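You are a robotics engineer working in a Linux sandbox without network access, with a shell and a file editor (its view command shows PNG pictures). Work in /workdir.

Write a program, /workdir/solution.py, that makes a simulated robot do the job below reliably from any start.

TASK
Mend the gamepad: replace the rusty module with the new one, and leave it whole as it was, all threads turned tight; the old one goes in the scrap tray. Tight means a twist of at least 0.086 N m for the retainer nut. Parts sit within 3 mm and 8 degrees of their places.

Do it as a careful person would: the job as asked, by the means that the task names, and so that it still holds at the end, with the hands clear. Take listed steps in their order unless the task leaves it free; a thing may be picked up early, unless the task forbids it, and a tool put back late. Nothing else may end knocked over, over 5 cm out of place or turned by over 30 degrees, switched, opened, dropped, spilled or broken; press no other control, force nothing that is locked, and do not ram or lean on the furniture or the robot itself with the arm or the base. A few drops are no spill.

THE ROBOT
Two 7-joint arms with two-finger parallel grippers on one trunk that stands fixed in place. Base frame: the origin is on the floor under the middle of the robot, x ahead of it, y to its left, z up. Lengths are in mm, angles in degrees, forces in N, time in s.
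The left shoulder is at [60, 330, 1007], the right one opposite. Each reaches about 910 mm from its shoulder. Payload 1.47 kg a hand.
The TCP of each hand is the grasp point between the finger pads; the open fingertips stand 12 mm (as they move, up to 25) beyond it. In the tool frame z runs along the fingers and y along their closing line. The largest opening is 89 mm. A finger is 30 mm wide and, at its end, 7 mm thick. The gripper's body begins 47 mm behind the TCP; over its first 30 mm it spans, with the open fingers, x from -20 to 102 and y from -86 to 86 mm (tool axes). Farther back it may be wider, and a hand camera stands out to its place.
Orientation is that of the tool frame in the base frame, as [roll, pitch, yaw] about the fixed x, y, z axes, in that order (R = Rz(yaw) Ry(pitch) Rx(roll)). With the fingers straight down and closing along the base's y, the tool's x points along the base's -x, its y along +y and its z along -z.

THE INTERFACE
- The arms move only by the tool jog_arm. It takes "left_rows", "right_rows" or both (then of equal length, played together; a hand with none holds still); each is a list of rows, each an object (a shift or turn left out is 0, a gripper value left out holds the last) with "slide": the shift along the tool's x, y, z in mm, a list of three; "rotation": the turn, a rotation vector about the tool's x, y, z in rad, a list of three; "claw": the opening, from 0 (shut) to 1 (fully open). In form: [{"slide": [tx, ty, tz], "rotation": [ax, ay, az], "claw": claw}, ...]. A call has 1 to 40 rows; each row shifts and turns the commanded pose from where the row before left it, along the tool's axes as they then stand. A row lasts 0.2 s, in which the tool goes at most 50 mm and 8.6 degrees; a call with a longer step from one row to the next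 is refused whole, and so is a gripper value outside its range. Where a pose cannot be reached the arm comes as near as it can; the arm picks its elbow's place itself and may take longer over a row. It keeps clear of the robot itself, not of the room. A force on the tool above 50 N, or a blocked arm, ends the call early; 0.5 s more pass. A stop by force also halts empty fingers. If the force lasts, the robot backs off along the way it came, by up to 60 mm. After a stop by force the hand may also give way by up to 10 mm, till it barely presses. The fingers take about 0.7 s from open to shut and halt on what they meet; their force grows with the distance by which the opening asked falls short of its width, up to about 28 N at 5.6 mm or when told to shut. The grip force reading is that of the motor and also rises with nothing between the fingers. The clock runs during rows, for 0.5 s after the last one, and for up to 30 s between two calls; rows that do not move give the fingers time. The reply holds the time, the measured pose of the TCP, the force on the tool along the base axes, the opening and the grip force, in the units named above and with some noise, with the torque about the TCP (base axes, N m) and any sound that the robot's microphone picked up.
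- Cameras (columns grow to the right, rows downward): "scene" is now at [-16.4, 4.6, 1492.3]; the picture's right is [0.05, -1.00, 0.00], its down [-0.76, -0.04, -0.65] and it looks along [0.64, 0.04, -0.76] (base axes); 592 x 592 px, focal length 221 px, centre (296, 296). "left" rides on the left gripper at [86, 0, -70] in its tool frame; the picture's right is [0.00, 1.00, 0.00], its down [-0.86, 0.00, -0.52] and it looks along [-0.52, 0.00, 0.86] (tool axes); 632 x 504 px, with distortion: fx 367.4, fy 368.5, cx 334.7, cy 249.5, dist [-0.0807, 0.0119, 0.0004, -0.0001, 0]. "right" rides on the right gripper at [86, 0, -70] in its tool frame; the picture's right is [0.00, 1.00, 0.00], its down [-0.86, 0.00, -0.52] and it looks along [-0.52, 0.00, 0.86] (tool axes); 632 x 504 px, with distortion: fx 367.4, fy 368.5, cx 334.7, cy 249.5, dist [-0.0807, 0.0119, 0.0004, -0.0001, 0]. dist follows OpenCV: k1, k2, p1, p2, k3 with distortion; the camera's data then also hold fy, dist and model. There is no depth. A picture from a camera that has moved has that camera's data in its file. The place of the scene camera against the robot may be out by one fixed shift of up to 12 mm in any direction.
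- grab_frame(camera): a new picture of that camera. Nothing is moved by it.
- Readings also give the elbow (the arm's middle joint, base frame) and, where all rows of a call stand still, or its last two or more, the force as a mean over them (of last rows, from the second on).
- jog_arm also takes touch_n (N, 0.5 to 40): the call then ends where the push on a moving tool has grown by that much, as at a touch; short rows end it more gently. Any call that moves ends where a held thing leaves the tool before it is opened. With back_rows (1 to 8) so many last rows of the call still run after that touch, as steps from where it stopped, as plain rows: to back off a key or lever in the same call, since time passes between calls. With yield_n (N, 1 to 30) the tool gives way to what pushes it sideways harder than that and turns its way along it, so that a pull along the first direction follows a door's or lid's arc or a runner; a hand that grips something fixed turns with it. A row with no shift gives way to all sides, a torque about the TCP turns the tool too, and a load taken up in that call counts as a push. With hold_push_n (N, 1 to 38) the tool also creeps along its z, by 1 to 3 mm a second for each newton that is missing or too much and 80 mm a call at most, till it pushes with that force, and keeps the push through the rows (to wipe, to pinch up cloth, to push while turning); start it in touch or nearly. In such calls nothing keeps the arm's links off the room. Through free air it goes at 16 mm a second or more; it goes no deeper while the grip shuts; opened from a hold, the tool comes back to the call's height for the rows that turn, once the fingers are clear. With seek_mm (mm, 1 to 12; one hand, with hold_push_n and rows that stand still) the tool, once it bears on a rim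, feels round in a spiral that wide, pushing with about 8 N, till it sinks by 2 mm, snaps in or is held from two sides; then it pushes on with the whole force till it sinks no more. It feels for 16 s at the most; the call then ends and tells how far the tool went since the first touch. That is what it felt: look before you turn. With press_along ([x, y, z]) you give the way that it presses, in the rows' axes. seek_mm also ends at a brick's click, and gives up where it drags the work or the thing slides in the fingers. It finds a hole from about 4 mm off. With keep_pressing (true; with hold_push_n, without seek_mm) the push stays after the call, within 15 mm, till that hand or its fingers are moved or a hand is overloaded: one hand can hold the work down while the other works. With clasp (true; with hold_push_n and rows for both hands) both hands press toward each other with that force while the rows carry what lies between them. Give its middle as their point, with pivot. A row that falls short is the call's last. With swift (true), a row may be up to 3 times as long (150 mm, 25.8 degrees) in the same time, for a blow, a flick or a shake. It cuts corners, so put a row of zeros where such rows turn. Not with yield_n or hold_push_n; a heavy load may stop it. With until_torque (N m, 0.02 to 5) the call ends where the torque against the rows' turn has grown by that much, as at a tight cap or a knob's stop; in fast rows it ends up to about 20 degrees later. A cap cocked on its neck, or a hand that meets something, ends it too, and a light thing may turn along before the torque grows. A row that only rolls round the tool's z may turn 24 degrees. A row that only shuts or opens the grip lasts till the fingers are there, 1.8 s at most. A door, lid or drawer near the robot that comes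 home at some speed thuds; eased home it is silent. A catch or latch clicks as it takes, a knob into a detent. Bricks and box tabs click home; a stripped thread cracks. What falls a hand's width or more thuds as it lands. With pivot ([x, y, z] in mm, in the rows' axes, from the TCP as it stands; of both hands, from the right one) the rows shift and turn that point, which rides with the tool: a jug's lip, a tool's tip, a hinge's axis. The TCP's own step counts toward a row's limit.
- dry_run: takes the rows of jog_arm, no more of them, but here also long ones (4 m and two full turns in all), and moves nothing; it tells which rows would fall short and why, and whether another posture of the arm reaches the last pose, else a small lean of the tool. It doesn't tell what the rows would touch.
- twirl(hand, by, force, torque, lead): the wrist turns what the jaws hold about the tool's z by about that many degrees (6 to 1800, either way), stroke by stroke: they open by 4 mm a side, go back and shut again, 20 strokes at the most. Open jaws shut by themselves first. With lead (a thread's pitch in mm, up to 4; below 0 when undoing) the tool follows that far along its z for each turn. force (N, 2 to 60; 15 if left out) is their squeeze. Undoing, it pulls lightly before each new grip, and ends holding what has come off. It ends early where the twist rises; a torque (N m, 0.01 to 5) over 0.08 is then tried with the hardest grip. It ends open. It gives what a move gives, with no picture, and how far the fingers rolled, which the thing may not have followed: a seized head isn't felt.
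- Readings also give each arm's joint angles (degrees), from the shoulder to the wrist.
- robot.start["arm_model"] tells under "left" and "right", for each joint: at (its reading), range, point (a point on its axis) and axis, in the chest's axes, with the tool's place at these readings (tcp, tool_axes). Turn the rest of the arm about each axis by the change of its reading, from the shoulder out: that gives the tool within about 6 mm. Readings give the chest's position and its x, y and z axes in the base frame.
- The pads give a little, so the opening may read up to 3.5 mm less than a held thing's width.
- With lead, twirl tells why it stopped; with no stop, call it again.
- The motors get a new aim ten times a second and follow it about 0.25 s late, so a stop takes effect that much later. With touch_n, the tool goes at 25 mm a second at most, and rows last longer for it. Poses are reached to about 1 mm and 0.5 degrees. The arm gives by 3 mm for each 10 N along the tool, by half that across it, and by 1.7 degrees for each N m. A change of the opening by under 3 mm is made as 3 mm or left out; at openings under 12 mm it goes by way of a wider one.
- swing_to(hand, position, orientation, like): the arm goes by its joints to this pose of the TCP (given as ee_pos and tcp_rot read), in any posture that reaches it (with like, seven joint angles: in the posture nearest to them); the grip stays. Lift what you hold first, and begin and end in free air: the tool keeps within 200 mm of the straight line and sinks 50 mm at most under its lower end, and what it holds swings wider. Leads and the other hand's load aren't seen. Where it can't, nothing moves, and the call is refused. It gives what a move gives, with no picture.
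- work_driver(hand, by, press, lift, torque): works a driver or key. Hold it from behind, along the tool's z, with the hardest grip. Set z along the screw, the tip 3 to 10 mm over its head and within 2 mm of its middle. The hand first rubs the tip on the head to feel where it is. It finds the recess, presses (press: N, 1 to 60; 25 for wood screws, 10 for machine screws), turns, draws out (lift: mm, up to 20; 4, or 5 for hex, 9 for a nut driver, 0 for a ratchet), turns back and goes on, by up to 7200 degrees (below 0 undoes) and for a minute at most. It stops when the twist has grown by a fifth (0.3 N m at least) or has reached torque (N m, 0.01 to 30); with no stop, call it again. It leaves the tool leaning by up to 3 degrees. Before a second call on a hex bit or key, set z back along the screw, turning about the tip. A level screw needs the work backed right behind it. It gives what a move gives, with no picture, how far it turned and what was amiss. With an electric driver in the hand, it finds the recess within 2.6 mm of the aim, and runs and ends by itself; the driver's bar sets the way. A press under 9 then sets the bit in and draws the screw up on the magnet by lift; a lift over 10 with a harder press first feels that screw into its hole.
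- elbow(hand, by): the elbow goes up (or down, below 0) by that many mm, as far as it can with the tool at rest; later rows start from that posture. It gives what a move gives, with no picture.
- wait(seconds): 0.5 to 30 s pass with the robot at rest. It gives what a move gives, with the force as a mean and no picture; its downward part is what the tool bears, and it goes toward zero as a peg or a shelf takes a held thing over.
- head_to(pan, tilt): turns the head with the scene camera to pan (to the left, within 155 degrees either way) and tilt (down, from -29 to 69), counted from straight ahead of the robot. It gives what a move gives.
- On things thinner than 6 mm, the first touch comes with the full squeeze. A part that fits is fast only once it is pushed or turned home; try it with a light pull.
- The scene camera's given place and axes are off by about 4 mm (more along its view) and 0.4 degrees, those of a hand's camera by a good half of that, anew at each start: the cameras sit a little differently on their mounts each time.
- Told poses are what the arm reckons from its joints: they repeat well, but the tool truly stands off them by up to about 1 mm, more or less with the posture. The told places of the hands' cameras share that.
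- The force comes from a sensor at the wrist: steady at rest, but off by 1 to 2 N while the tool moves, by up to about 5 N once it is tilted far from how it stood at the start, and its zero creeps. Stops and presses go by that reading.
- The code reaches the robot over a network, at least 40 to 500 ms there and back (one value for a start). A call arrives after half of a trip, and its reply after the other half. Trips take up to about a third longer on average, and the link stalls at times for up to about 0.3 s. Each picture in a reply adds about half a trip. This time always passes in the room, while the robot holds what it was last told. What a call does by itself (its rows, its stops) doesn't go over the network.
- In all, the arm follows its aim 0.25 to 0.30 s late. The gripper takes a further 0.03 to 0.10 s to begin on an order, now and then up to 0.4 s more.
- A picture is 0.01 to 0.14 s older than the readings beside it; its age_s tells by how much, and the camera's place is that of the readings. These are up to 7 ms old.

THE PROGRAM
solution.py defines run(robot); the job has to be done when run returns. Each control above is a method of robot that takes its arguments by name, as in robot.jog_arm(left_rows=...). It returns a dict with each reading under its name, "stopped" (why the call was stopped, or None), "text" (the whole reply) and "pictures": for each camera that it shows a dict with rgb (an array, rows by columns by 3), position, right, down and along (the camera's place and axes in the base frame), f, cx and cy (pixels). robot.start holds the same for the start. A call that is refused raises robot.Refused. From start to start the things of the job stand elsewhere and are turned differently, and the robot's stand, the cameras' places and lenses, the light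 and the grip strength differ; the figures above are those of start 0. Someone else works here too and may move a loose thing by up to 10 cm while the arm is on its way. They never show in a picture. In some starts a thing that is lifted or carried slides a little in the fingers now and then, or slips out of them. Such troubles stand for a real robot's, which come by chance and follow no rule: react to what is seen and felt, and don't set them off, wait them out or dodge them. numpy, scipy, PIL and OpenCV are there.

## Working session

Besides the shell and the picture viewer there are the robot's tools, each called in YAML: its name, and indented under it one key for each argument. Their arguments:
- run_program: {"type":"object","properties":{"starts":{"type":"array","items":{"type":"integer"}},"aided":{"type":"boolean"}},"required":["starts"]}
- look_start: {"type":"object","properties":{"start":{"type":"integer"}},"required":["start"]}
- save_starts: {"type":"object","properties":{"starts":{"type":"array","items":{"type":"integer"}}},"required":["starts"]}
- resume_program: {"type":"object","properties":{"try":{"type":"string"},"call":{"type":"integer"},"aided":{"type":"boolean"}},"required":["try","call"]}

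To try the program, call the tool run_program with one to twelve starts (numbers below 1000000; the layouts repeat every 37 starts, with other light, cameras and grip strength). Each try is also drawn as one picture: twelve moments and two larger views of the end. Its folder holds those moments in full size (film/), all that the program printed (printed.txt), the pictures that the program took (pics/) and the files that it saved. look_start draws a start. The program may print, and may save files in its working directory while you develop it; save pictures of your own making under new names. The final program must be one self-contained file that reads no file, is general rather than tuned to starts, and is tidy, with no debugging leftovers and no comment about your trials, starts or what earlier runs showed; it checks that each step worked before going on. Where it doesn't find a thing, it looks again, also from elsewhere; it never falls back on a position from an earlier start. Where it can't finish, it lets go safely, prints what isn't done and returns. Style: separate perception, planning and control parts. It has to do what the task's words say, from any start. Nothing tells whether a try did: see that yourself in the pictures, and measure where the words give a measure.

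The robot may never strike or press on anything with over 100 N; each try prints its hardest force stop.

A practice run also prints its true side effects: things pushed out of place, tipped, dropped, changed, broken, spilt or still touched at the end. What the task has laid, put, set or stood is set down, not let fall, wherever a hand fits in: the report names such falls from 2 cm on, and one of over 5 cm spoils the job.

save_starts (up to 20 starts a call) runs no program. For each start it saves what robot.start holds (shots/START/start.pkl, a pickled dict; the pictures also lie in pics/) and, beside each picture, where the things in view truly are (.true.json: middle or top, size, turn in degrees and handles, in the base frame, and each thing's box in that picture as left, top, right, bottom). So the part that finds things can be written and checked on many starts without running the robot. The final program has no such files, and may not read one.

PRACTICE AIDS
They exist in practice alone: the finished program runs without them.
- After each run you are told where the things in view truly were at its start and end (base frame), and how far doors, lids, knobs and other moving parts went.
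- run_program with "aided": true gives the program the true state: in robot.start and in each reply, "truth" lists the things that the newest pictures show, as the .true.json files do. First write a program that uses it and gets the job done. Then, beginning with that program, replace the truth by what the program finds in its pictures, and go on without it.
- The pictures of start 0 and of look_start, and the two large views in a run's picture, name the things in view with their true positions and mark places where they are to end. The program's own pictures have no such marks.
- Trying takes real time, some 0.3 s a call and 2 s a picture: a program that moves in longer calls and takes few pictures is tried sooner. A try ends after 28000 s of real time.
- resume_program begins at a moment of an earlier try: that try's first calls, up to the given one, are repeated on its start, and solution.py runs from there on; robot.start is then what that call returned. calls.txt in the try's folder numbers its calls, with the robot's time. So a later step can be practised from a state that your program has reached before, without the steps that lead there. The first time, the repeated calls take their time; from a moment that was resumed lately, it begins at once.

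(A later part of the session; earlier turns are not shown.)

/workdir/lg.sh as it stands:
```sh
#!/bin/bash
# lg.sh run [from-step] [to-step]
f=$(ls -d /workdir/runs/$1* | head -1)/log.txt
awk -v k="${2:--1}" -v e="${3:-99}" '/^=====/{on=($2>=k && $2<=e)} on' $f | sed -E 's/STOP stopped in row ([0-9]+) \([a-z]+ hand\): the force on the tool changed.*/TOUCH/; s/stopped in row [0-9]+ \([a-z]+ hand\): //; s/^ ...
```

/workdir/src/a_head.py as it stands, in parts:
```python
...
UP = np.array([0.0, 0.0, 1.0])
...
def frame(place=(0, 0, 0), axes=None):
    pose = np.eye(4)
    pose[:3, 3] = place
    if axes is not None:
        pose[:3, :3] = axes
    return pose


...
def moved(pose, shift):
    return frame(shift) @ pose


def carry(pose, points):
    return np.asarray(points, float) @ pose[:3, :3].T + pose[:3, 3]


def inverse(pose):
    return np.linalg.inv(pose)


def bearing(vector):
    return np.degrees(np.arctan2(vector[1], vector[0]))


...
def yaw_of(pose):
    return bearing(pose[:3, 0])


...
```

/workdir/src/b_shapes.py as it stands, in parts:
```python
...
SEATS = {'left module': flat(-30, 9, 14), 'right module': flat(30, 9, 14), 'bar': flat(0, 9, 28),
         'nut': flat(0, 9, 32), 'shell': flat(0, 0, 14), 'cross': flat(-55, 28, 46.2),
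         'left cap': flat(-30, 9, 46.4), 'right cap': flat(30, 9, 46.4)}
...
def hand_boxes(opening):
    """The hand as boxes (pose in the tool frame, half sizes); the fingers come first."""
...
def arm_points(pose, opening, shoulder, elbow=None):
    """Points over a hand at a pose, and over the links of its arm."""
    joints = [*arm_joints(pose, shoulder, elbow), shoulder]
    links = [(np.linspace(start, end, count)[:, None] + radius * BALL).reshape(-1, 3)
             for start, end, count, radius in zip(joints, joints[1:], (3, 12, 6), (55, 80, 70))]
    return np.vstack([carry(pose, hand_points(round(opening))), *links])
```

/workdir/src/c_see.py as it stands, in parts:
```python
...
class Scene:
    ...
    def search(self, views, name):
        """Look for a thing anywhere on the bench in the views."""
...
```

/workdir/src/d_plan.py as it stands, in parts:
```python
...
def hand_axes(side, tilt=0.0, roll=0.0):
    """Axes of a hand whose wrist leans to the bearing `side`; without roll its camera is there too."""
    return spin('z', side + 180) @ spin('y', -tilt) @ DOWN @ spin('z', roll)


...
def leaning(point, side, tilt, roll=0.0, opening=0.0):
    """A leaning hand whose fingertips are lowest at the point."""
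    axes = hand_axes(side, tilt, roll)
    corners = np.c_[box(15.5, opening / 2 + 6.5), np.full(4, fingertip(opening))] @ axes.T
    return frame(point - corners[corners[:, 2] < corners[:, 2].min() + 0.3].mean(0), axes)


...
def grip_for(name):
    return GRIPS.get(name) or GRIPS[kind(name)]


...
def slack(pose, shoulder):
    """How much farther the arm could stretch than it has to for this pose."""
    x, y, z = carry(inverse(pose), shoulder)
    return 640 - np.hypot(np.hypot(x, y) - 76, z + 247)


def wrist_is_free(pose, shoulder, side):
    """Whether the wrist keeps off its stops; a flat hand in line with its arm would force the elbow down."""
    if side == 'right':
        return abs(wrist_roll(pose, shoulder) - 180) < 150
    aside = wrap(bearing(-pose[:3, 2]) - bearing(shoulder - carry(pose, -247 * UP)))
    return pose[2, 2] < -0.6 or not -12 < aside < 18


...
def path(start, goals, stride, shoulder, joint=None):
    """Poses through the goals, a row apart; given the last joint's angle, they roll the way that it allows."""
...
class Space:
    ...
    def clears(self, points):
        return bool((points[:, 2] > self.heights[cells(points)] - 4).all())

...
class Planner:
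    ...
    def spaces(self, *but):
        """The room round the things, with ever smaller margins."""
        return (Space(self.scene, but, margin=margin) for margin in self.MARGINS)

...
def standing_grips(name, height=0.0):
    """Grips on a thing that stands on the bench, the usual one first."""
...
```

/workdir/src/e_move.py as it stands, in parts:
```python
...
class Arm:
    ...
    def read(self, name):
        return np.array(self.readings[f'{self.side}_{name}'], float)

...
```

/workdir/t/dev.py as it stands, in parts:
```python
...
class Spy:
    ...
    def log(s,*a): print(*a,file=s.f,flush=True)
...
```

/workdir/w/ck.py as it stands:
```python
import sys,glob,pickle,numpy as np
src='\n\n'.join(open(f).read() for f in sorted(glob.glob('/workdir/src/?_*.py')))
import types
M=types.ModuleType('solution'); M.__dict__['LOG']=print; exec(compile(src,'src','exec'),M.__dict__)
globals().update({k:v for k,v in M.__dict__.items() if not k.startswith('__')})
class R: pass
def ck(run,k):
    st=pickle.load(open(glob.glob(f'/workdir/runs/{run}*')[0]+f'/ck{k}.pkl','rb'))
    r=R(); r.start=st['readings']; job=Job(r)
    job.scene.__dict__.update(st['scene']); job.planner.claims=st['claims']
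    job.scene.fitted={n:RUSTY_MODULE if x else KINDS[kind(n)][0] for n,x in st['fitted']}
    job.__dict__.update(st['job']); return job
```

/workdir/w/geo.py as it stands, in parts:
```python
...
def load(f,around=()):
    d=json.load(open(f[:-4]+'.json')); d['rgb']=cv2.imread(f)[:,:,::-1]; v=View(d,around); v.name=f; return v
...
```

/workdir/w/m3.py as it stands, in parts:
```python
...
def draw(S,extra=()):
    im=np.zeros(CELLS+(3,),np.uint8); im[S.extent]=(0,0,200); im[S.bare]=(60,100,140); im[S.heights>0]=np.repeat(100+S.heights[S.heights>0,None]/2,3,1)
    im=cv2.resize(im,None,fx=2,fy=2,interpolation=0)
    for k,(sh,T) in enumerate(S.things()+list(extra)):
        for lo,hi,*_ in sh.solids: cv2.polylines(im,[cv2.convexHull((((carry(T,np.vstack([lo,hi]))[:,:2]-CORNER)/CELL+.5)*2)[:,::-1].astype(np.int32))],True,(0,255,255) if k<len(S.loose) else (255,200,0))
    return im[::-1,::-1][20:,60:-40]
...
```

```bash
cd /workdir && ls runs/039_start6; ./lg.sh 039_start6 11 11 | head -60; grep -n "MISHAP\|TRUE" runs/039_start6/log.txt | head -40
```

```text
calls.txt
ck0.pkl
ck1.pkl
ck10.pkl
ck11.pkl
ck2.pkl
ck3.pkl
ck4.pkl
ck5.pkl
ck6.pkl
ck7.pkl
ck8.pkl
ck9.pkl
film
film.png
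log.txt
pics
printed.txt
solution.py
===== 11 scrap the rusty module call 182
183 travel>go R [520.0 -459.7 981.0] F [0.8 -0.8 0.0] Mz 0.0 w 88.7  q [-70 2 54 114 -2 65 -35] el 1299
184 travel>go L [578.5 20.6 791.7] F [0.7 -0.3 0.1] Mz 0.02 w 0.0  q [16 33 24 114 -95 42 35] el 1225
185 travel>go R [627.2 -8.1 833.4] F [0.9 -0.2 0.1] Mz 0.01 w 28.9  q [6 50 36 74 -30 65 129] el 1164
    see pad [621.3 -38.5 739.1] -84.3 share 0.86 [-0.2  0.2  0. ]
187 bear_down>go L [578.5 21.5 781.0] F [0.6 -0.2 0.2] Mz 0.02 w 0.0  
188 bear_down>lower L [577.4 21.2 775.0] F [0.4 0.4 0.8] Mz 0.0 w 0.0 TOUCH
189 press><genexpr>>strain>shift L [577.6 21.0 775.0] F [-1.4 1.1 6.9] Mz -0.01 w 0.0  
190 press><genexpr>>strain>shift L [577.6 20.9 775.0] F [-3.5 2.7 12.1] Mz -0.01 w 0.0  
191 press><genexpr>>strain>shift L [577.5 20.9 775.0] F [-1.6 1.1 16.4] Mz 0.01 w 0.0  
192 press><genexpr>>strain>shift L [577.4 20.9 775.0] F [-4.0 3.0 21.5] Mz 0.01 w 0.0  
193 bear_down>press L [577.1 21.0 774.9] F [-7.3 5.7 42.4] Mz -0.02 w 0.0  q [17 36 23 114 -100 43 40] el 1217
194 travel>go R [628.0 -7.4 834.1] F [1.0 -1.0 0.2] Mz 0.01 w 28.9  q [7 50 34 74 -28 65 128] el 1164
    see pad [621.7 -38.7 739.1] -84.2 share 0.85 [ 0.4 -0.2  0. ]
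196 take>lower R [628.2 -8.0 801.0] F [1.2 -1.2 0.1] Mz 0.0 w 28.9 TOUCH
MISHAP the hand met something on its way to the left module
198 recover>grip R [629.0 -8.2 801.4] F [2.4 -1.6 1.2] Mz 0.03 w 38.4  
199 recover>shift R [627.0 -8.0 850.9] F [0.6 -0.6 0.1] Mz 0.01 w 38.8  
200 let_up>shift L [577.8 20.7 775.0] F [-2.3 1.4 14.3] Mz 0.04 w 0.0  
201 let_up>shift L [580.4 19.6 785.6] F [0.5 -0.3 0.0] Mz 0.03 w 0.0  
202 travel>go R [519.2 -460.1 978.7] F [1.1 -0.9 0.3] Mz 0.01 w 38.8  q [-65 1 50 114 -1 65 -35] el 1299
203 travel>go L [389.1 419.4 1109.4] F [0.2 0.1 0.1] Mz -0.02 w 0.0  q [0 -27 -11 118 -5 88 -95] el 1292
204 travel>go R [519.3 -460.3 981.0] F [0.6 -0.8 -0.1] Mz 0.0 w 38.8  q [-65 1 50 114 -1 65 -35] el 1299
205 travel>go L [579.0 21.0 792.3] F [0.5 -0.2 -0.2] Mz 0.02 w 0.0  q [14 34 26 114 -96 43 34] el 1224
206 travel>go R [625.0 -7.4 834.4] F [0.9 -1.7 0.5] Mz 0.06 w 28.9  q [6 49 36 75 -29 65 129] el 1166
    see pad [621.4 -38.7 739.1] -84.3 share 0.87 [-0.3 -0.   0. ]
208 bear_down>go L [578.1 20.3 781.0] F [0.8 -0.2 -0.2] Mz 0.04 w 0.0  
211 bear_down>lower L [577.6 21.2 775.0] F [0.7 0.1 0.6] Mz 0.02 w 0.0 TOUCH
212 press><genexpr>>strain>shift L [577.5 21.1 775.0] F [-1.4 1.6 5.6] Mz 0.02 w 0.0  
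213 press><genexpr>>strain>shift L [577.5 21.2 775.0] F [-3.7 2.6 12.2] Mz 0.05 w 0.0  
214 press><genexpr>>strain>shift L [577.3 21.2 775.0] F [-2.4 2.6 17.1] Mz 0.02 w 0.0  
215 press><genexpr>>strain>shift L [577.3 21.2 775.0] F [-3.8 2.9 21.8] Mz 0.02 w 0.0  
216 bear_down>press L [576.9 21.3 774.9] F [-5.1 4.3 42.8] Mz 0.04 w 0.0  q [14 36 27 114 -102 45 40] el 1215
217 travel>go R [628.0 -7.5 833.4] F [0.9 -0.9 -0.1] Mz 0.01 w 28.9  q [7 50 34 74 -28 65 128] el 1164
    see pad [621.5 -38.6 739.1] -84.2 share 0.85 [0. 0. 0.]
219 take>lower R [627.8 -7.9 801.0] F [1.6 -0.8 1.0] Mz 0.01 w 28.9 TOUCH
MISHAP the hand met something on its way to the left module
221 recover>grip R [627.7 -8.4 801.8] F [3.2 -1.5 0.8] Mz 0.01 w 38.4  
222 recover>shift R [626.7 -8.2 850.9] F [0.4 -1.0 -0.1] Mz 0.01 w 38.8  
223 let_up>shift L [577.6 21.2 774.8] F [-2.2 1.0 15.2] Mz 0.06 w 0.0  
224 let_up>shift L [580.8 20.0 784.2] F [0.7 -0.1 0.0] Mz 0.02 w 0.0  
225 travel>go R [519.1 -459.4 980.9] F [0.4 -0.8 0.0] Mz 0.0 w 38.8  q [-65 1 50 114 -1 65 -35] el 1299
226 travel>go L [391.4 420.7 1109.9] F [-0.1 -0.1 0.0] Mz 0.0 w 0.0  q [-4 -26 -9 118 -4 88 -97] el 1293
227 travel>go R [519.4 -460.8 980.9] F [0.4 -1.2 0.0] Mz 0.01 w 38.8  q [-65 2 50 113 -2 66 -35] el 1299
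228 travel>go L [577.4 20.1 793.0] F [0.7 -0.1 -0.1] Mz 0.01 w 0.0  q [9 35 32 114 -98 46 34] el 1221
229 travel>go R [627.7 -8.8 834.1] F [0.6 -0.8 0.1] Mz 0.01 w 28.9  q [7 49 35 76 -28 64 129] el 1168
    see pad [621.5 -38.6 739.1] -84.3 share 0.86 [0. 0. 0.]
231 bear_down>go L [578.2 21.7 780.2] F [0.7 -0.2 0.0] Mz 0.04 w 0.0  
232 bear_down>lower L [577.9 21.2 775.2] F [-0.1 0.1 0.8] Mz 0.03 w 0.0 TOUCH
233 press><genexpr>>strain>shift L [578.1 21.1 775.2] F [-1.6 1.4 5.5] Mz 0.04 w 0.0  
234 press><genexpr>>strain>shift L [578.0 21.1 775.2] F [-4.1 2.6 12.1] Mz 0.06 w 0.0  
235 press><genexpr>>strain>shift L [577.8 20.9 775.2] F [-2.8 3.1 17.5] Mz -0.01 w 0.0  
236 press><genexpr>>strain>shift L [577.8 21.0 775.2] F [-2.4 3.1 21.4] Mz 0.01 w 0.0  
237 bear_down>press L [577.3 21.3 774.9] F [-3.7 4.3 42.4] Mz 0.02 w 0.0  q [11 38 30 114 -103 47 40] el 1212
238 travel>go R [627.8 -8.4 833.4] F [1.1 -0.9 0.2] Mz 0.01 w 28.9  q [8 49 33 74 -27 64 128] el 1166
    see pad [621.8 -38.7 739.1] -84.2 share 0.85 [ 0.3 -0.1  0. ]
240 take>lower R [628.3 -7.4 801.0] F [0.6 -0.8 0.1] Mz 0.01 w 28.9 TOUCH
MISHAP the hand met something on its way to the left module
242 recover>grip R [628.7 -7.8 801.3] F [3.3 -1.4 1.4] Mz 0.0 w 38.4  
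243 recover>shift R [626.8 -7.9 851.5] F [1.0 -0.9 0.1] Mz 0.01 w 38.8  
2:      TRUE new place thumb cap [732.0, -119.0, 795.0] -5.0 tilt 0
36:      TRUE load pad off(tool) [-0.3  0.1  0.1] tilt 0 yaw -5.0 at [701.0, -125.0, 778.0]
38:      TRUE load pad off(tool) [ 10.7 -15.4  22.1] tilt 0 yaw -47.0 at [670.0, -87.0, 766.0]
40:MISHAP the load slipped out of the fingers
42:      TRUE new place thumb cap [697.0, -103.0, 795.0] -47.0 tilt 0
55:      TRUE load pad off(tool) [-0.8  1.4  0.5] tilt 0 yaw -47.0 at [669.0, -88.0, 777.0]
59:      TRUE new place thumb cap [630.0, -64.0, 795.0] -87.0 tilt 0
68:      TRUE load new module off(tool) [ 0.  -1.2 -1. ] tilt 90 yaw -23.0 at [839.0, -182.0, 762.0]
70:      TRUE load new module off(tool) [ 1.   0.4 -0.6] tilt 90 yaw 105.0 at [475.0, 33.0, 774.0]
80:      TRUE load new module off(tool) [ 0.5 -0.2 -1.5] tilt 90 yaw 82.0 at [477.0, 33.0, 762.0]
82:      TRUE load new module off(tool) [ 1.   0.8 -0.9] tilt 0 yaw -90.0 at [469.0, 36.0, 785.0]
109:      TRUE load left cap off(tool) [ 1.1 -0.9 -1.2] tilt 0 yaw -92.0 at [628.0, -4.0, 795.0]
116:      TRUE new place thumb cap [631.0, -65.0, 795.0] -87.0 tilt 0
125:      TRUE load right cap off(tool) [-0.6 -0.7 -1.3] tilt 0 yaw -87.0 at [632.0, -65.0, 795.0]
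131:      TRUE new place thumb cap [692.0, -194.0, 748.0] -87.0 tilt 0
140:      TRUE load cross off(tool) [ 0.8 -1.3 -1.1] tilt 0 yaw -87.0 at [647.0, 21.0, 798.0]
143:      TRUE load cross off(tool) [ 0.5 -0.6 -3.6] tilt 0 yaw -107.0 at [741.0, -195.0, 773.0]
158:      TRUE new place module [633.0, -66.0, 774.0] -87.0 tilt 0
171:      TRUE load shell off(tool) [ 0.5 -1.   0.1] tilt 0 yaw -87.0 at [622.0, -36.0, 770.0]
192:      TRUE load nut off(tool) [-0.2  1.1 -0.5] tilt 0 yaw -177.0 at [633.0, -37.0, 777.0]
194:      TRUE load nut off(tool) [-1.5 -0.7 -0.4] tilt 0 yaw -177.0 at [633.0, -37.0, 777.0]
196:      TRUE load nut off(tool) [ 0.7  0.9 -0.7] tilt 0 yaw 94.0 at [632.0, -36.0, 778.0]
198:      TRUE load nut off(tool) [-0.8  1.1  0.4] tilt 0 yaw 94.0 at [632.0, -36.0, 778.0]
200:      TRUE load nut off(tool) [-0.7  0.6 -3.5] tilt 0 yaw 4.0 at [632.0, -37.0, 779.0]
202:      TRUE load nut off(tool) [-2.9 -1.4 -2.2] tilt 0 yaw 2.0 at [634.0, -35.0, 779.0]
204:      TRUE load nut off(tool) [-1.   0.3 -2.4] tilt 0 yaw -86.0 at [632.0, -37.0, 779.0]
207:      TRUE load nut off(tool) [ 0.6  0.8 -3.6] tilt 0 yaw -176.0 at [631.0, -37.0, 780.0]
210:      TRUE moved gamepad body [622.0, -38.0, 766.0] -> [622.0, -37.0, 770.0] -85.0 tilt 0
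211:      TRUE moved retainer bar [631.0, -37.0, 770.0] -> [630.0, -36.0, 774.0] -85.0 tilt 0
212:      TRUE moved rusty module [629.0, -7.0, 774.0] -> [628.0, -6.0, 778.0] -85.0 tilt 0
214:      TRUE load nut off(tool) [-2.1  1.  -3. ] tilt 0 yaw 95.0 at [631.0, -36.0, 780.0]
216:      TRUE load nut off(tool) [ 0.9  1.  -4.4] tilt 0 yaw 5.0 at [631.0, -36.0, 785.0]
217:      TRUE moved retainer bar [630.0, -36.0, 770.0] -> [631.0, -36.0, 774.0] -85.0 tilt 0
219:      TRUE load nut off(tool) [-0.8  1.4 -3.3] tilt 0 yaw 5.0 at [631.0, -36.0, 781.0]
221:      TRUE load nut off(tool) [ 0.5  0.3 -6.1] tilt 0 yaw -85.0 at [631.0, -36.0, 786.0]
222:      TRUE moved gamepad body [622.0, -37.0, 766.0] -> [622.0, -37.0, 771.0] -83.0 tilt 0
223:      TRUE moved retainer bar [631.0, -36.0, 770.0] -> [631.0, -36.0, 775.0] -83.0 tilt 0
224:      TRUE moved rusty module [628.0, -6.0, 774.0] -> [627.0, -6.0, 779.0] -83.0 tilt 0
226:      TRUE load nut off(tool) [ 0.2  2.1 -4. ] tilt 0 yaw -86.0 at [630.0, -37.0, 782.0]
227:      TRUE moved gamepad body [622.0, -37.0, 771.0] -> [621.0, -38.0, 766.0] -84.0 tilt 0
```

```bash
cd /workdir && ./lg.sh 039_start6 2 2 | head -60; cat w/p1.py
```

```text
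===== 2 put the pad to hand call 23
24 travel>go R [703.2 -108.9 839.1] F [0.2 0.1 -0.4] Mz 0.0 w 71.7  q [13 51 10 63 -8 67 28] el 1151
    see pad [ 701.3 -126.4  739.1] -5.5 share 0.94 [-0.1  0.1  0. ]
26 take>lower R [702.9 -108.4 789.3] F [0.0 -0.3 0.3] Mz 0.01 w 71.7  
27 take>grip R [703.0 -108.0 789.5] F [0.2 -0.1 0.6] Mz 0.02 w 58.5  
      TRUE load pad off(tool) [-0.3  0.1  0.1] tilt 0 yaw -5.0 at [701.0 -125.0 778.0]
28 pick>shift R [702.8 -108.8 801.0] F [0.0 -0.2 -3.3] Mz -0.01 w 58.5  
      TRUE load pad off(tool) [ 10.7 -15.4  22.1] tilt 0 yaw -47.0 at [670.0 -87.0 766.0]
29 travel>go R [665.4 -77.0 811.0] F [1.2 -1.2 0.2] Mz 0.05 w 18.4 STOP the held thing left the tool; the comma q [23 46 -1 76 0 58 84] el 1172
MISHAP the load slipped out of the fingers
      TRUE new place thumb cap [697.0 -103.0 795.0] -47.0 tilt 0
31 recover>grip R [665.1 -76.5 810.9] F [0.1 -0.4 0.6] Mz 0.01 w 28.6  
32 recover>shift R [665.3 -77.2 861.5] F [0.6 -0.4 -0.2] Mz 0.01 w 28.6  
33 travel>go R [612.5 -85.7 895.3] F [0.0 -0.4 0.1] Mz 0.02 w 88.7  q [30 16 -5 119 -36 19 57] el 1273
    see pad [670.6 -88.4 739.1] -47.8 share 0.95 [20.7 -2.5  0. ]
36 travel>go R [683.5 -76.1 838.6] F [0.1 -0.4 -0.2] Mz 0.0 w 72.1  q [22 49 0 66 0 65 70] el 1161
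    see pad [669.8 -88.3 739.1] -47.7 share 0.98 [-0.8  0.1  0. ]
38 take>lower R [684.1 -76.2 789.2] F [-0.2 -0.1 -0.1] Mz 0.0 w 72.1  
40 take>grip R [683.1 -76.2 789.6] F [0.0 -0.3 0.0] Mz 0.0 w 58.5  
      TRUE load pad off(tool) [-0.8  1.4  0.5] tilt 0 yaw -47.0 at [669.0 -88.0 777.0]
41 pick>shift R [682.5 -76.8 800.6] F [0.0 -0.4 -3.1] Mz -0.01 w 58.5  
42 travel>go R [638.1 -35.2 814.7] F [0.1 -0.5 -2.9] Mz 0.0 w 58.5  q [32 44 -7 78 6 58 111] el 1179
43 set_down>lower R [637.9 -34.8 789.7] F [0.1 -0.3 -2.4] Mz 0.01 w 58.5 TOUCH
      TRUE new place thumb cap [630.0 -64.0 795.0] -87.0 tilt 0
44 let_load_go>grip R [638.0 -34.7 789.9] F [0.4 -0.4 -0.4] Mz 0.0 w 72.1  
45 set_down>go R [638.1 -34.6 840.2] F [0.0 -0.7 0.3] Mz 0.0 w 72.1  
from m3 import *
import pickle
MAPS=pickle.load(open('/workdir/w/maps.pkl','rb'))
LEAF={0:(727,197),3:(763,233),4:(763,162),11:(727,197),14:(692,162),15:(692,162),23:(727,56),36:(727,56)}
def synth(s):
    T=truth(f'start{s}'); S=Scene()
    if s in MAPS: m=MAPS[s]
    elif s==16: m=MAPS[34]
    elif s==27: m=MAPS[26]
    elif 'leaflet' not in T: m=MAPS[21]
    else:
        l=np.array(T['leaflet'][0][:2]); k=min(LEAF,key=lambda k:abs((l-LEAF[k]).sum())+.3*length(l-LEAF[k])); d=np.round((l-LEAF[k])/CELL).astype(int)
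        m=[np.roll(a,tuple(d),(0,1)) for a in MAPS[k]]
    S.extent,S.bare,S.heights=m
    c,y=T['gamepad body']; S.loose['pad']=flat(*c[:2],740,y)
    c,y=T['scrap tray']; S.loose['tray']=flat(*c[:2],740,y)
    c,y=T['module']; S.loose['new module']=flat(*c[:2],740,y+MY)@frame((-13,0,0))@ON_ITS_SIDE
    return S
MY=0
SH={'left':np.array([60,330,1007.]),'right':np.array([60,-330,1007.])}
if __name__=='__main__':
  for r in sorted(glob.glob('/workdir/runs/022_start*'))[:4]:
    S=scene_of(r); print(r,bearing(S.loose['new module'][:3,2]),truth(r)['module'])
```

```bash
cd /workdir && cat > w/hh.py <<'EOF'
from ck import *
from scipy.spatial import cKDTree
def dense(op):
    out=[]
    for i,(pose,half) in enumerate(hand_boxes(op)):
        grid=np.stack(np.meshgrid(*[np.linspace(-h,h,int(2*h/3)+2) for h in half]),-1).reshape(-1,3)
        p=carry(pose,grid[(np.abs(grid)>half-.01).any(1)]); out.append(np.c_[p,np.full(len(p),i)])
    return np.vstack(out)
H=dense(0)
def gap(seat,hold):
    g=grip_for(seat); W=dense(g.opening); t=cKDTree(carry(hold,H[:,:3])); best=(1e9,)
    for dz in (0,10,20,35,50):
        d,i=t.query(carry(moved(SEATS[seat]@g.pose,dz*UP),W[:,:3])); k=d.argmin()
        best=min(best,(round(d[k],1),dz,int(W[k,3]),int(H[i[k],3])))
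    return best
if __name__=='__main__':
  for s in (230,240,245,250,260,270,275,280,290): print('left module',s,gap('left module',leaning((-65,-24,12.2),s,45,-90)))
  for s in (260,270,280,290,295,305,315): print('right module',s,gap('right module',leaning((65,-24,12.2),s,45,-90)))
  for seat in('left cap','right cap','cross'):
    for s in (250,260,270,280,290): print(seat,s,gap(seat,leaning((0,-6,46),s,58,-90)))
  for s in (242,232,222,212,202,192): print('shell',s,gap('shell',frame((-30, 9, 54), hand_axes(s, 75, 180)) @ frame((15.5, 0, -17))))
EOF
cd w && python3 hh.py; cd ..; grep -h "bear_down>press L" runs/035*/log.txt runs/039_start1/log.txt | cut -c1-120 | head -30
```

```text
left module 230 (np.float64(1.6), 10, 8, 8)
left module 240 (np.float64(0.8), 10, 8, 7)
left module 245 (np.float64(0.5), 0, 8, 8)
left module 250 (np.float64(0.4), 10, 3, 8)
left module 260 (np.float64(0.1), 0, 3, 8)
left module 270 (np.float64(0.2), 0, 8, 7)
left module 275 (np.float64(0.4), 10, 8, 7)
left module 280 (np.float64(0.2), 10, 8, 8)
left module 290 (np.float64(0.2), 10, 8, 7)
right module 260 (np.float64(0.1), 10, 8, 8)
right module 270 (np.float64(0.1), 0, 3, 8)
right module 280 (np.float64(0.3), 0, 8, 8)
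right module 290 (np.float64(0.2), 0, 8, 8)
right module 295 (np.float64(0.5), 10, 8, 8)
right module 305 (np.float64(0.7), 0, 8, 8)
right module 315 (np.float64(0.8), 0, 8, 7)
left cap 250 (np.float64(0.1), 0, 8, 8)
left cap 260 (np.float64(0.9), 0, 8, 8)
left cap 270 (np.float64(6.3), 0, 8, 8)
left cap 280 (np.float64(11.0), 0, 0, 4)
left cap 290 (np.float64(11.7), 0, 0, 4)
right cap 250 (np.float64(12.1), 0, 0, 4)
right cap 260 (np.float64(8.4), 0, 8, 8)
right cap 270 (np.float64(1.8), 0, 8, 8)
right cap 280 (np.float64(0.7), 10, 8, 8)
right cap 290 (np.float64(0.5), 0, 8, 8)
cross 250 (np.float64(16.7), 0, 9, 9)
cross 260 (np.float64(22.9), 0, 10, 8)
cross 270 (np.float64(25.5), 0, 10, 8)
cross 280 (np.float64(28.6), 0, 10, 7)
cross 290 (np.float64(31.0), 0, 10, 7)
shell 242 (np.float64(3.8), 50, 4, 3)
shell 232 (np.float64(9.7), 50, 4, 3)
shell 222 (np.float64(13.7), 35, 4, 1)
shell 212 (np.float64(15.2), 35, 4, 1)
shell 202 (np.float64(13.1), 35, 11, 11)
shell 192 (np.float64(11.9), 35, 11, 11)
63 take_off>pull_off>bear_down>press L t 140.3 [594.8, -210.5, 800.3] F [-8.6, 3.9, 38.7] Mz 0.18 w 0.0  
115 take_off>pull_off>bear_down>press L t 248.6 [631.3, -184.1, 812.5] F [-3.7, 0.6, 5.8] Mz 0.42 w 0.0 STOP stopped in 
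182 scrap_module>pull_off>bear_down>press L t 432.3 [605.3, -142.6, 774.8] F [-8.5, 6.7, 40.9] Mz 0.25 w 0.0  stops so f
55 take_off>pull_off>bear_down>press L t 101.1 [487.4, 44.6, 800.2] F [-3.1, 2.8, 41.3] Mz -0.04 w 0.0  
101 take_off>pull_off>bear_down>press L t 186.5 [488.7, 88.3, 811.8] F [-7.9, 6.1, 43.0] Mz 0.08 w 0.0  
171 scrap_module>pull_off>bear_down>press L t 355.9 [442.1, 94.4, 774.4] F [-4.2, 3.2, 41.2] Mz 0.04 w 0.0  
57 take_off>pull_off>bear_down>press L t 109.1 [556.4, -106.9, 800.4] F [-4.1, 7.1, 40.7] Mz -0.02 w 0.0  
109 take_off>pull_off>bear_down>press L t 200.3 [588.4, -74.3, 812.0] F [-0.7, 0.1, 37.7] Mz 0.1 w 0.0  
175 scrap_module>pull_off>bear_down>press L t 356.4 [557.8, -37.9, 774.9] F [-9.0, 6.2, 42.6] Mz -0.03 w 0.0  
55 take_off>pull_off>bear_down>press L t 123.0 [652.8, -178.3, 802.2] F [-0.4, 1.1, 1.9] Mz 0.04 w 0.0 STOP stopped in r
109 take_off>pull_off>bear_down>press L t 242.8 [686.4, -148.3, 811.8] F [-10.6, 8.4, 37.8] Mz 0.01 w 0.0  stops so far:
173 scrap_module>pull_off>bear_down>press L t 424.0 [656.0, -108.3, 774.7] F [-6.5, 5.0, 39.7] Mz 0.12 w 0.0  stops so f
62 take_off>pull_off>bear_down>press L t 124.3 [571.9, -10.6, 801.6] F [-8.5, 6.7, 42.4] Mz -0.08 w 0.0  q [37, 31, 4, 1
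109 take_off>pull_off>bear_down>press L t 215.7 [599.4, 24.5, 810.9] F [-4.4, 3.2, 38.5] Mz 0.03 w 0.0  q [143, -94, -11
175 scrap_module>pull_off>bear_down>press L t 382.5 [564.4, 58.0, 776.0] F [-7.4, 4.4, 42.6] Mz -0.02 w 0.0  q [22, 28, 
```

```bash
cd /workdir && ls runs/039_start6/pics | tail -12; ls runs/039_start6/film; cat runs/039_start6/printed.txt
```

```text
283_right.json
283_right.png
294_right.json
294_right.png
305_right.json
305_right.png
307_right.json
307_right.png
308_right.json
308_right.png
309_scene.json
309_scene.png
00_0s.png
01_27s.png
02_54s.png
03_76s.png
04_102s.png
05_130s.png
06_175s.png
07_219s.png
08_278s.png
09_347s.png
10_433s.png
11_498s.png
Mishap: the load slipped out of the fingers.
Mishap: the hand met something on its way to the left module.
Mishap: the hand met something on its way to the left module.
Mishap: the hand met something on its way to the left module.
Mishap: the hand met something on its way to the left module.
FAILED step 11 scrap the rusty module Trouble('it went wrong four times')
```

View /workdir/runs/039_start6/film/11_498s.png

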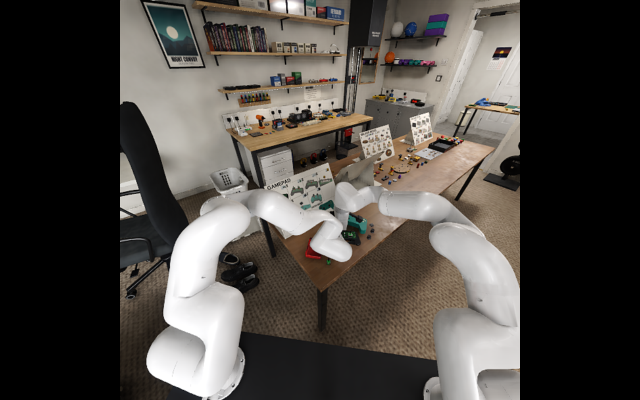

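```bash
cd /workdir && cat > w/r3.py <<'EOF'
from ck import *
import re
for run in ('035_start2','035_start3','035_start5','035_start7','039_start1','039_start6','033_start0'):
    try: L=open(f'/workdir/runs/{run}/log.txt').read().split('\n'); job=ck(run,11)
    except Exception as e: print(run,e); continue
    pad=job.scene.pose('pad')
    l=[x for x in L if 'scrap_module>pull_off>bear_down>press L' in x]
    if not l: continue
    p=np.array(eval(re.search(r'\[.*?\]',l[0])[0])); q=carry(inverse(pad),p)
    tip=(-65,-24) if job.rusty=='left module' else (65,-24)
    print(run,job.rusty,'pad yaw',round(yaw_of(pad)),'side',round(bearing(q[:2]-tip)%360))
EOF
cd w; python3 r3.py
```

```text
035_start2 left module pad yaw -109 side 257
035_start3 left module pad yaw -59 side 259
035_start5 left module pad yaw -101 side 258
035_start7 left module pad yaw -102 side 257
039_start1 [Errno 2] No such file or directory: '/workdir/runs/039_start16/ck11.pkl'
039_start6 left module pad yaw -84 side 275
033_start0 [Errno 2] No such file or directory: '/workdir/runs/033_start0/ck11.pkl'
```

```bash
cd /workdir/w && cat > hh2.py <<'EOF'
from hh import *
for tilt in (45,50):
  for roll in (-90,90,180):
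    print('left module',tilt,roll,[(s,float(gap('left module',leaning((-65,-24,12.2),s,tilt,roll))[0])) for s in (190,205,220,235,250,265)], 'low',carry(leaning((-65,-24,12.2),220,tilt,roll),H[H[:,3]>=8,:3])[:,2].min().round(1))
for s in (242,232,222,212,202,192): print('right module on stick',s,gap('right module',frame((-30, 9, 54), hand_axes(s, 75, 180)) @ frame((15.5, 0, -17))))
for y in (-6,-8):
 for tilt in (58,64):
  for seat in('left cap','right cap','cross'):
    print(y,tilt,seat,[(s,float(gap(seat,leaning((0,y,46),s,tilt,-90))[0])) for s in (250,260,270,280,290)])
EOF
python3 hh2.py; cd ..; for d in runs/03[3-9]*; do echo $d $(grep -o "left module\|right module" $d/log.txt | sort | uniq -c); done 2>/dev/null | head -30; grep -l "fit_module" runs/*/log.txt
```

```text
left module 45 -90 [(190, 10.3), (205, 7.1), (220, 3.8), (235, 0.8), (250, 0.4), (265, 0.4)] low 29.5
left module 45 90 [(190, 10.4), (205, 7.1), (220, 3.8), (235, 1.4), (250, 0.7), (265, 0.3)] low 29.5
left module 45 180 [(190, 0.2), (205, 0.4), (220, 0.2), (235, 0.1), (250, 0.0), (265, 0.1)] low 53.5
left module 50 -90 [(190, 13.0), (205, 14.1), (220, 9.7), (235, 5.5), (250, 1.1), (265, 0.3)] low 22.5
left module 50 90 [(190, 13.0), (205, 14.1), (220, 9.7), (235, 5.5), (250, 1.4), (265, 0.4)] low 22.5
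left module 50 180 [(190, 0.1), (205, 0.3), (220, 0.1), (235, 0.3), (250, 0.4), (265, 0.1)] low 48.4
right module on stick 242 (np.float64(16.8), 0, 8, 3)
right module on stick 232 (np.float64(21.1), 0, 8, 0)
right module on stick 222 (np.float64(20.0), 0, 8, 0)
right module on stick 212 (np.float64(19.3), 0, 8, 0)
right module on stick 202 (np.float64(19.1), 0, 8, 0)
right module on stick 192 (np.float64(19.3), 0, 8, 0)
-6 58 left cap [(250, 0.1), (260, 0.9), (270, 6.3), (280, 11.0), (290, 11.7)]
-6 58 right cap [(250, 12.1), (260, 8.4), (270, 1.8), (280, 0.7), (290, 0.5)]
-6 58 cross [(250, 16.7), (260, 22.9), (270, 25.5), (280, 28.6), (290, 31.0)]
-6 64 left cap [(250, 0.4), (260, 4.2), (270, 10.9), (280, 12.1), (290, 12.8)]
-6 64 right cap [(250, 12.1), (260, 12.2), (270, 6.6), (280, 0.8), (290, 0.6)]
-6 64 cross [(250, 26.8), (260, 29.3), (270, 32.1), (280, 35.3), (290, 37.9)]
-8 58 left cap [(250, 0.5), (260, 1.4), (270, 7.7), (280, 12.6), (290, 12.1)]
-8 58 right cap [(250, 11.4), (260, 9.6), (270, 2.5), (280, 0.5), (290, 0.6)]
-8 58 cross [(250, 18.4), (260, 24.0), (270, 26.6), (280, 29.4), (290, 31.9)]
-8 64 left cap [(250, 0.5), (260, 5.4), (270, 12.3), (280, 12.6), (290, 12.1)]
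-8 64 right cap [(250, 11.4), (260, 11.9), (270, 7.8), (280, 0.4), (290, 0.4)]
-8 64 cross [(250, 27.7), (260, 29.9), (270, 32.9), (280, 36.3), (290, 39.6)]
runs/033_start0
runs/034_start2
runs/034_start3
runs/034_start5
runs/034_start7
runs/035_start2 1 left module
runs/035_start3 1 left module
runs/035_start5 1 left module
runs/035_start7 1 left module
runs/036_start2
runs/037_start2 1 left module
runs/038_start5
runs/039_start1 1 left module
runs/039_start16
runs/039_start21
runs/039_start26 1 left module
runs/039_start4 1 left module
runs/039_start6 4 left module
runs/035_start2/log.txt
runs/035_start3/log.txt
runs/035_start5/log.txt
runs/035_start7/log.txt
runs/039_start1/log.txt
runs/039_start26/log.txt
runs/039_start4/log.txt
```

```bash
cd /workdir/w && cat > r4.py <<'EOF'
from ck import *
import os
for d in sorted(glob.glob('/workdir/runs/0[23]*')):
    for k in (11,12,13):
        f=f'{d}/ck{k}.pkl'
        if os.path.exists(f):
            print(d.split('/')[-1],pickle.load(open(f,'rb'))['job'].get('rusty')); break
EOF
python3 r4.py; python3 - <<'EOF'
import json,glob
f=glob.glob('/workdir/shots/1/pics/*scene*.true.json')+glob.glob('/workdir/shots/*1/*/*scene*.true.json')
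print(f[:2]); print(open(f[0]).read()[:1800])
EOF
```

```text
026_start0 left module
027_start0 left module
035_start2 left module
035_start3 left module
035_start5 left module
035_start7 left module
037_start2 left module
039_start1 left module
039_start26 left module
039_start4 left module
039_start6 left module
['/workdir/shots/1/pics/000_scene.true.json', '/workdir/shots/21/pics/000_scene.true.json']
{"time_s": 0.0, "things": [{"name": "gamepad body", "centre": [626.0, -64.0, 766.0], "size": [166.0, 94.0, 52.0], "yaw": -7.0, "tilt": 0, "foot_top_z": [740.0, 792.0], "box": [319, 277, 349, 307]}, {"name": "module", "centre": [780.0, -112.0, 750.0], "size": [20.0, 20.0, 40.0], "yaw": 16.0, "tilt": 90, "foot_top_z": [740.0, 760.0], "box": [345, 255, 351, 264]}, {"name": "top shell", "centre": [626.0, -64.0, 770.0], "size": [166.0, 94.0, 32.0], "yaw": -7.0, "tilt": 0, "foot_top_z": [754.0, 786.0], "box": [319, 264, 351, 305]}, {"name": "direction cross", "centre": [574.0, -29.0, 791.0], "size": [23.0, 23.0, 10.0], "yaw": -7.0, "tilt": 0, "foot_top_z": [786.0, 796.0], "box": [322, 286, 329, 293]}, {"name": "thumb cap", "centre": [597.0, -51.0, 795.0], "size": [22.0, 22.0, 17.0], "yaw": -7.0, "tilt": 0, "foot_top_z": [786.0, 803.0], "box": [329, 281, 335, 288]}, {"name": "thumb cap", "centre": [657.0, -58.0, 795.0], "size": [22.0, 22.0, 17.0], "yaw": -7.0, "tilt": 0, "foot_top_z": [786.0, 803.0], "box": [331, 269, 338, 276]}, {"name": "scrap tray", "top": [566.0, 147.0, 744.0], "size": [100.0, 70.0], "yaw": -62.0}, {"name": "scrap tray", "centre": [566.0, 147.0, 751.0], "size": [110.0, 80.0, 22.0], "yaw": -62.0, "tilt": 0, "foot_top_z": [740.0, 762.0], "box": [257, 281, 293, 308]}]}
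```

```bash
cd /workdir && W=170 ./lg.sh 039_start21 2 2 | head -50; grep -h -A1 "reach_for>locate>look PIC" runs/035*/log.txt runs/039_start1/log.txt | grep -A1 "see pad" >/dev/null; for d in runs/035* runs/039_start1 runs/039_start4 runs/039_start26; do awk '/see pad/{p=1;next} p&&/^    see /{printf "%s | ", $0} {p=0} END{print ""}' $d/log.txt | sed -E 's/ +see //g; s/\[[^]]*\] -?[0-9.]+ share//g; s/  +/ /g'; done
```

```text
===== 2 put the pad to hand call 23
24 travel>go R [687.1 12.3 836.4] F [0.2 -0.2 0.6] Mz 0.02 w 71.5  q [-8 63 52 70 -24 52 -58] el 1111
    see pad [668.8  14.7 739.7] -89.8 share 0.94 [-0.   0.5  0. ]
26 take>lower R [686.9 12.7 785.3] F [0.3 -0.3 0.7] Mz 0.02 w 71.5  
27 take>grip R [686.8 12.7 785.4] F [0.1 -0.3 0.8] Mz 0.01 w 58.0  
      TRUE load pad off(tool) [-1.2 -1.9  1.3] tilt 0 yaw -90.0 at [669.0 14.0 778.0]
28 pick>shift R [687.1 12.4 798.0] F [0.3 0.0 -2.6] Mz 0.01 w 58.0  
      TRUE load pad off(tool) [-14.3  -1.9  19.6] tilt 1 yaw -60.0 at [598.0 33.0 768.0]
29 travel>go R [612.9 43.8 810.1] F [0.3 -0.5 -2.0] Mz -0.01 w 58.0  q [-6 67 56 68 -26 65 -83] el 1095
30 set_down>lower R [612.8 44.6 808.2] F [0.6 -0.5 -1.6] Mz -0.01 w 58.0 TOUCH
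MISHAP the pad did not come to rest on the bench
32 recover>shift R [612.4 44.1 857.9] F [0.4 -0.6 -1.9] Mz -0.01 w 58.0  
33 travel>go R [612.7 44.4 809.9] F [0.5 -0.2 -1.7] Mz 0.01 w 58.0  q [-5 67 56 67 -25 66 -85] el 1095
34 set_down>lower R [613.4 44.7 808.0] F [0.5 -0.4 -1.0] Mz -0.01 w 58.0 TOUCH
MISHAP the pad did not come to rest on the bench
36 recover>shift R [612.8 44.1 858.0] F [0.6 -0.6 -1.8] Mz 0.0 w 58.0  
37 travel>go R [611.8 44.3 810.1] F [0.5 -0.2 -1.7] Mz 0.0 w 58.0  q [-4 66 55 67 -24 66 -86] el 1097
38 set_down>lower R [612.2 44.5 808.1] F [0.7 -0.2 -1.1] Mz 0.03 w 58.0 TOUCH
MISHAP the pad did not come to rest on the bench
40 recover>shift R [611.8 43.8 857.7] F [0.4 -0.4 -1.9] Mz -0.01 w 58.0  
41 travel>go R [612.4 44.1 810.1] F [0.4 -0.1 -2.0] Mz 0.01 w 58.0  q [-4 66 54 67 -23 66 -86] el 1098
42 set_down>lower R [612.3 44.6 808.0] F [0.1 -0.8 -1.5] Mz -0.02 w 58.0 TOUCH
MISHAP the pad did not come to rest on the bench
Traceback (most recent call last):
<run_path>.Trouble: it went wrong four times

tray 0.7 |new module 0.7 [0.3 0.3 0. ] |bar 0.98 [-0. 0.4 0. ] |nut 0.94 [-0.4 -0.2 0. ] |shell 0.43 [-0.4 0.1 0. ] |cross 0.78 [0.3 0.1 0. ] |left cap 0.89 [-0.5 -0.6 0. ] |right cap 0.83 [-0. 0.8 0. ] | 
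tray 0.65 |new module 0.62 [-0.6 0.8 0. ] |bar 0.79 [-0.4 0.4 0. ] |nut 1.0 [-0.2 -0.4 0. ] |shell 0.72 [-0.2 0.5 0. ] |cross 0.54 [-0.4 1. 0. ] |left cap 0.87 [-0.6 0.1 0. ] |right cap 0.79 [0.1 0. 0. ] | 
tray 0.7 |new module 0.4 [-0.5 -1.3 0. ] |bar 1.0 [ 0. -0.4 0. ] |nut 0.95 [-0.2 -0.4 0. ] |shell 0.71 [-0.1 0.1 0. ] |cross 0.57 [-0.1 -0.1 0. ] |left cap 0.81 [ 0.1 -0.4 0. ] |right cap 0.8 [-0.2 0.4 0. ] | 
tray 0.71 |new module 0.56 [-0.3 -0.5 0. ] |bar 0.88 [-0.7 0.6 0. ] |nut 0.92 [-0.2 0.4 0. ] |shell 0.47 [ 0.1 -0.2 0. ] |cross 0.68 [-0.5 -0. 0. ] |left cap 0.85 [ 0.8 -0.5 0. ] |right cap 0.85 [ 0.2 -0.2 0. ] | 
tray 0.8 |new module 0.58 [-0.5 -0.6 0. ] |bar 1.0 [0. 0. 0.] |nut 1.0 [-0.2 -0.3 0. ] |shell 0.67 [0. 0.4 0. ] |cross 0.7 [-0.3 -0.3 0. ] |right cap 0.81 [-0.1 0. 0. ] |left cap 0.88 [-0.5 -0.3 0. ] | 
tray 0.66 |new module 0.63 [-0.1 0.4 0. ] |bar 0.72 [-0.2 -0.3 0. ] |nut 1.0 [0.1 1.3 0. ] |shell 0.64 [0.1 0.1 0. ] | 
tray 0.76 |new module 0.49 [ 0.7 -1.9 0. ] |bar 0.98 [-0.3 -1.1 0. ] |nut 0.97 [-0.3 0.7 0. ] | 
```

```bash
cd /workdir/w && cat > r5.py <<'EOF'
from ck import *
for run,k,name in (('039_start4',16,'cross'),('039_start26',15,'shell')):
    job=ck(run,k); P=job.planner; sh=P.shoulders['right']; pose=job.scene.pose(name)
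    print(run,name,pose[:3,3].round(),{n:p[:2,3].round() for n,p in job.scene.loose.items()})
    for g in standing_grips(name):
        p=pose@g.pose
        print('  slack',round(slack(p,sh)),round(slack(moved(p,70*UP),sh)),'free',wrist_is_free(p,sh,'right'),[s.clears(arm_points(p,g.opening,sh)) for s in P.spaces(name)])
EOF
python3 r5.py; cd ..; W=170 ./lg.sh 039_start4 16 16 | head -12;  W=170 ./lg.sh 039_start26 15 15 | head -12
```

```text
039_start4 cross [ 732. -211.  740.] {'pad': array([ 674., -161.]), 'tray': array([570.,   0.]), 'left cap': array([ 685., -284.]), 'right cap': array([ 724., -316.]), 'cross': array([ 732., -211.]), 'old module': array([571.,   1.])}
  slack 33 28 free True [False, False, False]
  slack 33 28 free True [False, False, False]
  slack 33 28 free False [False, False, False]
  slack 33 28 free True [False, False, False]
039_start26 shell [805. -36. 739.] {'pad': array([627., -29.]), 'tray': array([433., -18.]), 'left cap': array([ 716., -108.]), 'right cap': array([ 685., -131.]), 'cross': array([531.,  44.]), 'shell': array([805., -36.]), 'old module': array([434., -18.])}
  slack 15 16 free True [True, True, True]
  slack -209 -213 free False [True, True, True]
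  slack -88 -93 free True [True, True, True]
  slack -88 -93 free False [True, True, True]
===== 16 fit the cross call 389
MISHAP no grip suits the cross
391 recover>grip R [683.4 -161.9 860.9] F [0.0 0.8 -0.1] Mz -0.01 w 9.9  stops so far: 1 
392 recover>shift R [683.3 -162.8 911.1] F [-0.2 0.8 -0.3] Mz 0.0 w 9.9  stops so far: 1 
MISHAP no grip suits the cross
394 recover>grip R [683.3 -162.6 910.8] F [0.0 0.8 -0.1] Mz 0.0 w 20.0  stops so far: 1 
395 recover>shift R [683.4 -162.7 961.6] F [-0.1 0.6 -0.3] Mz 0.0 w 20.0  stops so far: 1 
MISHAP no grip suits the cross
397 recover>grip R [683.4 -162.6 961.4] F [-0.1 0.6 -0.3] Mz 0.0 w 30.1  stops so far: 1 
398 recover>shift R [683.0 -162.5 1010.6] F [-0.2 0.6 -0.1] Mz 0.0 w 30.1  stops so far: 1 
MISHAP no grip suits the cross
Traceback (most recent call last):
===== 15 fit the shell call 352
MISHAP no grip suits the shell
354 recover>grip R [635.6 -26.1 849.8] F [0.6 0.0 -0.5] Mz -0.03 w 34.0  
355 recover>shift R [635.3 -26.6 899.3] F [0.2 0.5 -0.3] Mz -0.03 w 34.0  
MISHAP no grip suits the shell
357 recover>grip R [635.4 -26.6 899.6] F [0.3 0.3 -0.3] Mz -0.03 w 44.0  
358 recover>shift R [635.1 -26.5 950.3] F [0.5 0.1 0.0] Mz -0.03 w 44.0  
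MISHAP no grip suits the shell
360 recover>grip R [635.1 -26.5 950.0] F [0.4 0.0 -0.1] Mz -0.03 w 54.0  
361 recover>shift R [635.5 -26.1 999.7] F [0.5 0.6 -0.3] Mz -0.03 w 54.0  
MISHAP no grip suits the shell
Traceback (most recent call last):
```

```bash
cd /workdir/w && cat > r6.py <<'EOF'
from ck import *
import time
from m3 import draw
import cv2
job=ck('039_start16',2); P=job.planner; S=job.scene
print({n:(p[:2,3].round(),round(yaw_of(p))) for n,p in S.loose.items()})
im=np.ascontiguousarray(draw(S)); cv2.imwrite('/workdir/v/a.png',im[...,::-1])
EOF
python3 r6.py; cat m3.py | head -40
```

```text
{'pad': (array([ 541., -128.]), -59), 'tray': (array([ 381., -167.]), 10), 'new module': (array([729., -75.]), 81)}
from m2 import *
def scene_of(r):
    vs,wood=views_of(r); S=Scene()
    S.extent,S.bare,S.heights=map_bench(vs,740)
    for name in('pad','tray','new module'):
        if not S.search(vs,name): print('MISSING',name)
    S.stage(vs); S.extent,S.bare,S.heights=map_bench(vs,740,S.things()); return S
def draw(S,extra=()):
    im=np.zeros(CELLS+(3,),np.uint8); im[S.extent]=(0,0,200); im[S.bare]=(60,100,140); im[S.heights>0]=np.repeat(100+S.heights[S.heights>0,None]/2,3,1)
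    im=cv2.resize(im,None,fx=2,fy=2,interpolation=0)
    for k,(sh,T) in enumerate(S.things()+list(extra)):
        for lo,hi,*_ in sh.solids: cv2.polylines(im,[cv2.convexHull((((carry(T,np.vstack([lo,hi]))[:,:2]-CORNER)/CELL+.5)*2)[:,::-1].astype(np.int32))],True,(0,255,255) if k<len(S.loose) else (255,200,0))
    return im[::-1,::-1][20:,60:-40]
if __name__=='__main__':
  ims=[];import pickle; D={}
  for r in sorted(glob.glob('/workdir/runs/02[12]_start*')):
    t=time.time(); S=scene_of(r); T=truth(r); ims.append(draw(S)); D[int(r.split('start')[1])%37]=S.extent,S.bare,S.heights
    print(r[-8:],round(time.time()-t),[(carry(S.loose[n],S.shape(n).middle)[:2]-T[k][0][:2]).round().tolist() for n,k in(('pad','gamepad body'),('tray','scrap tray'),('new module','module')) if n in S.loose and k in T],S.lies('new module'))
  mont(ims,'/workdir/v/a.png',4,scale=.8); pickle.dump(D,open('maps.pkl','wb'))
```

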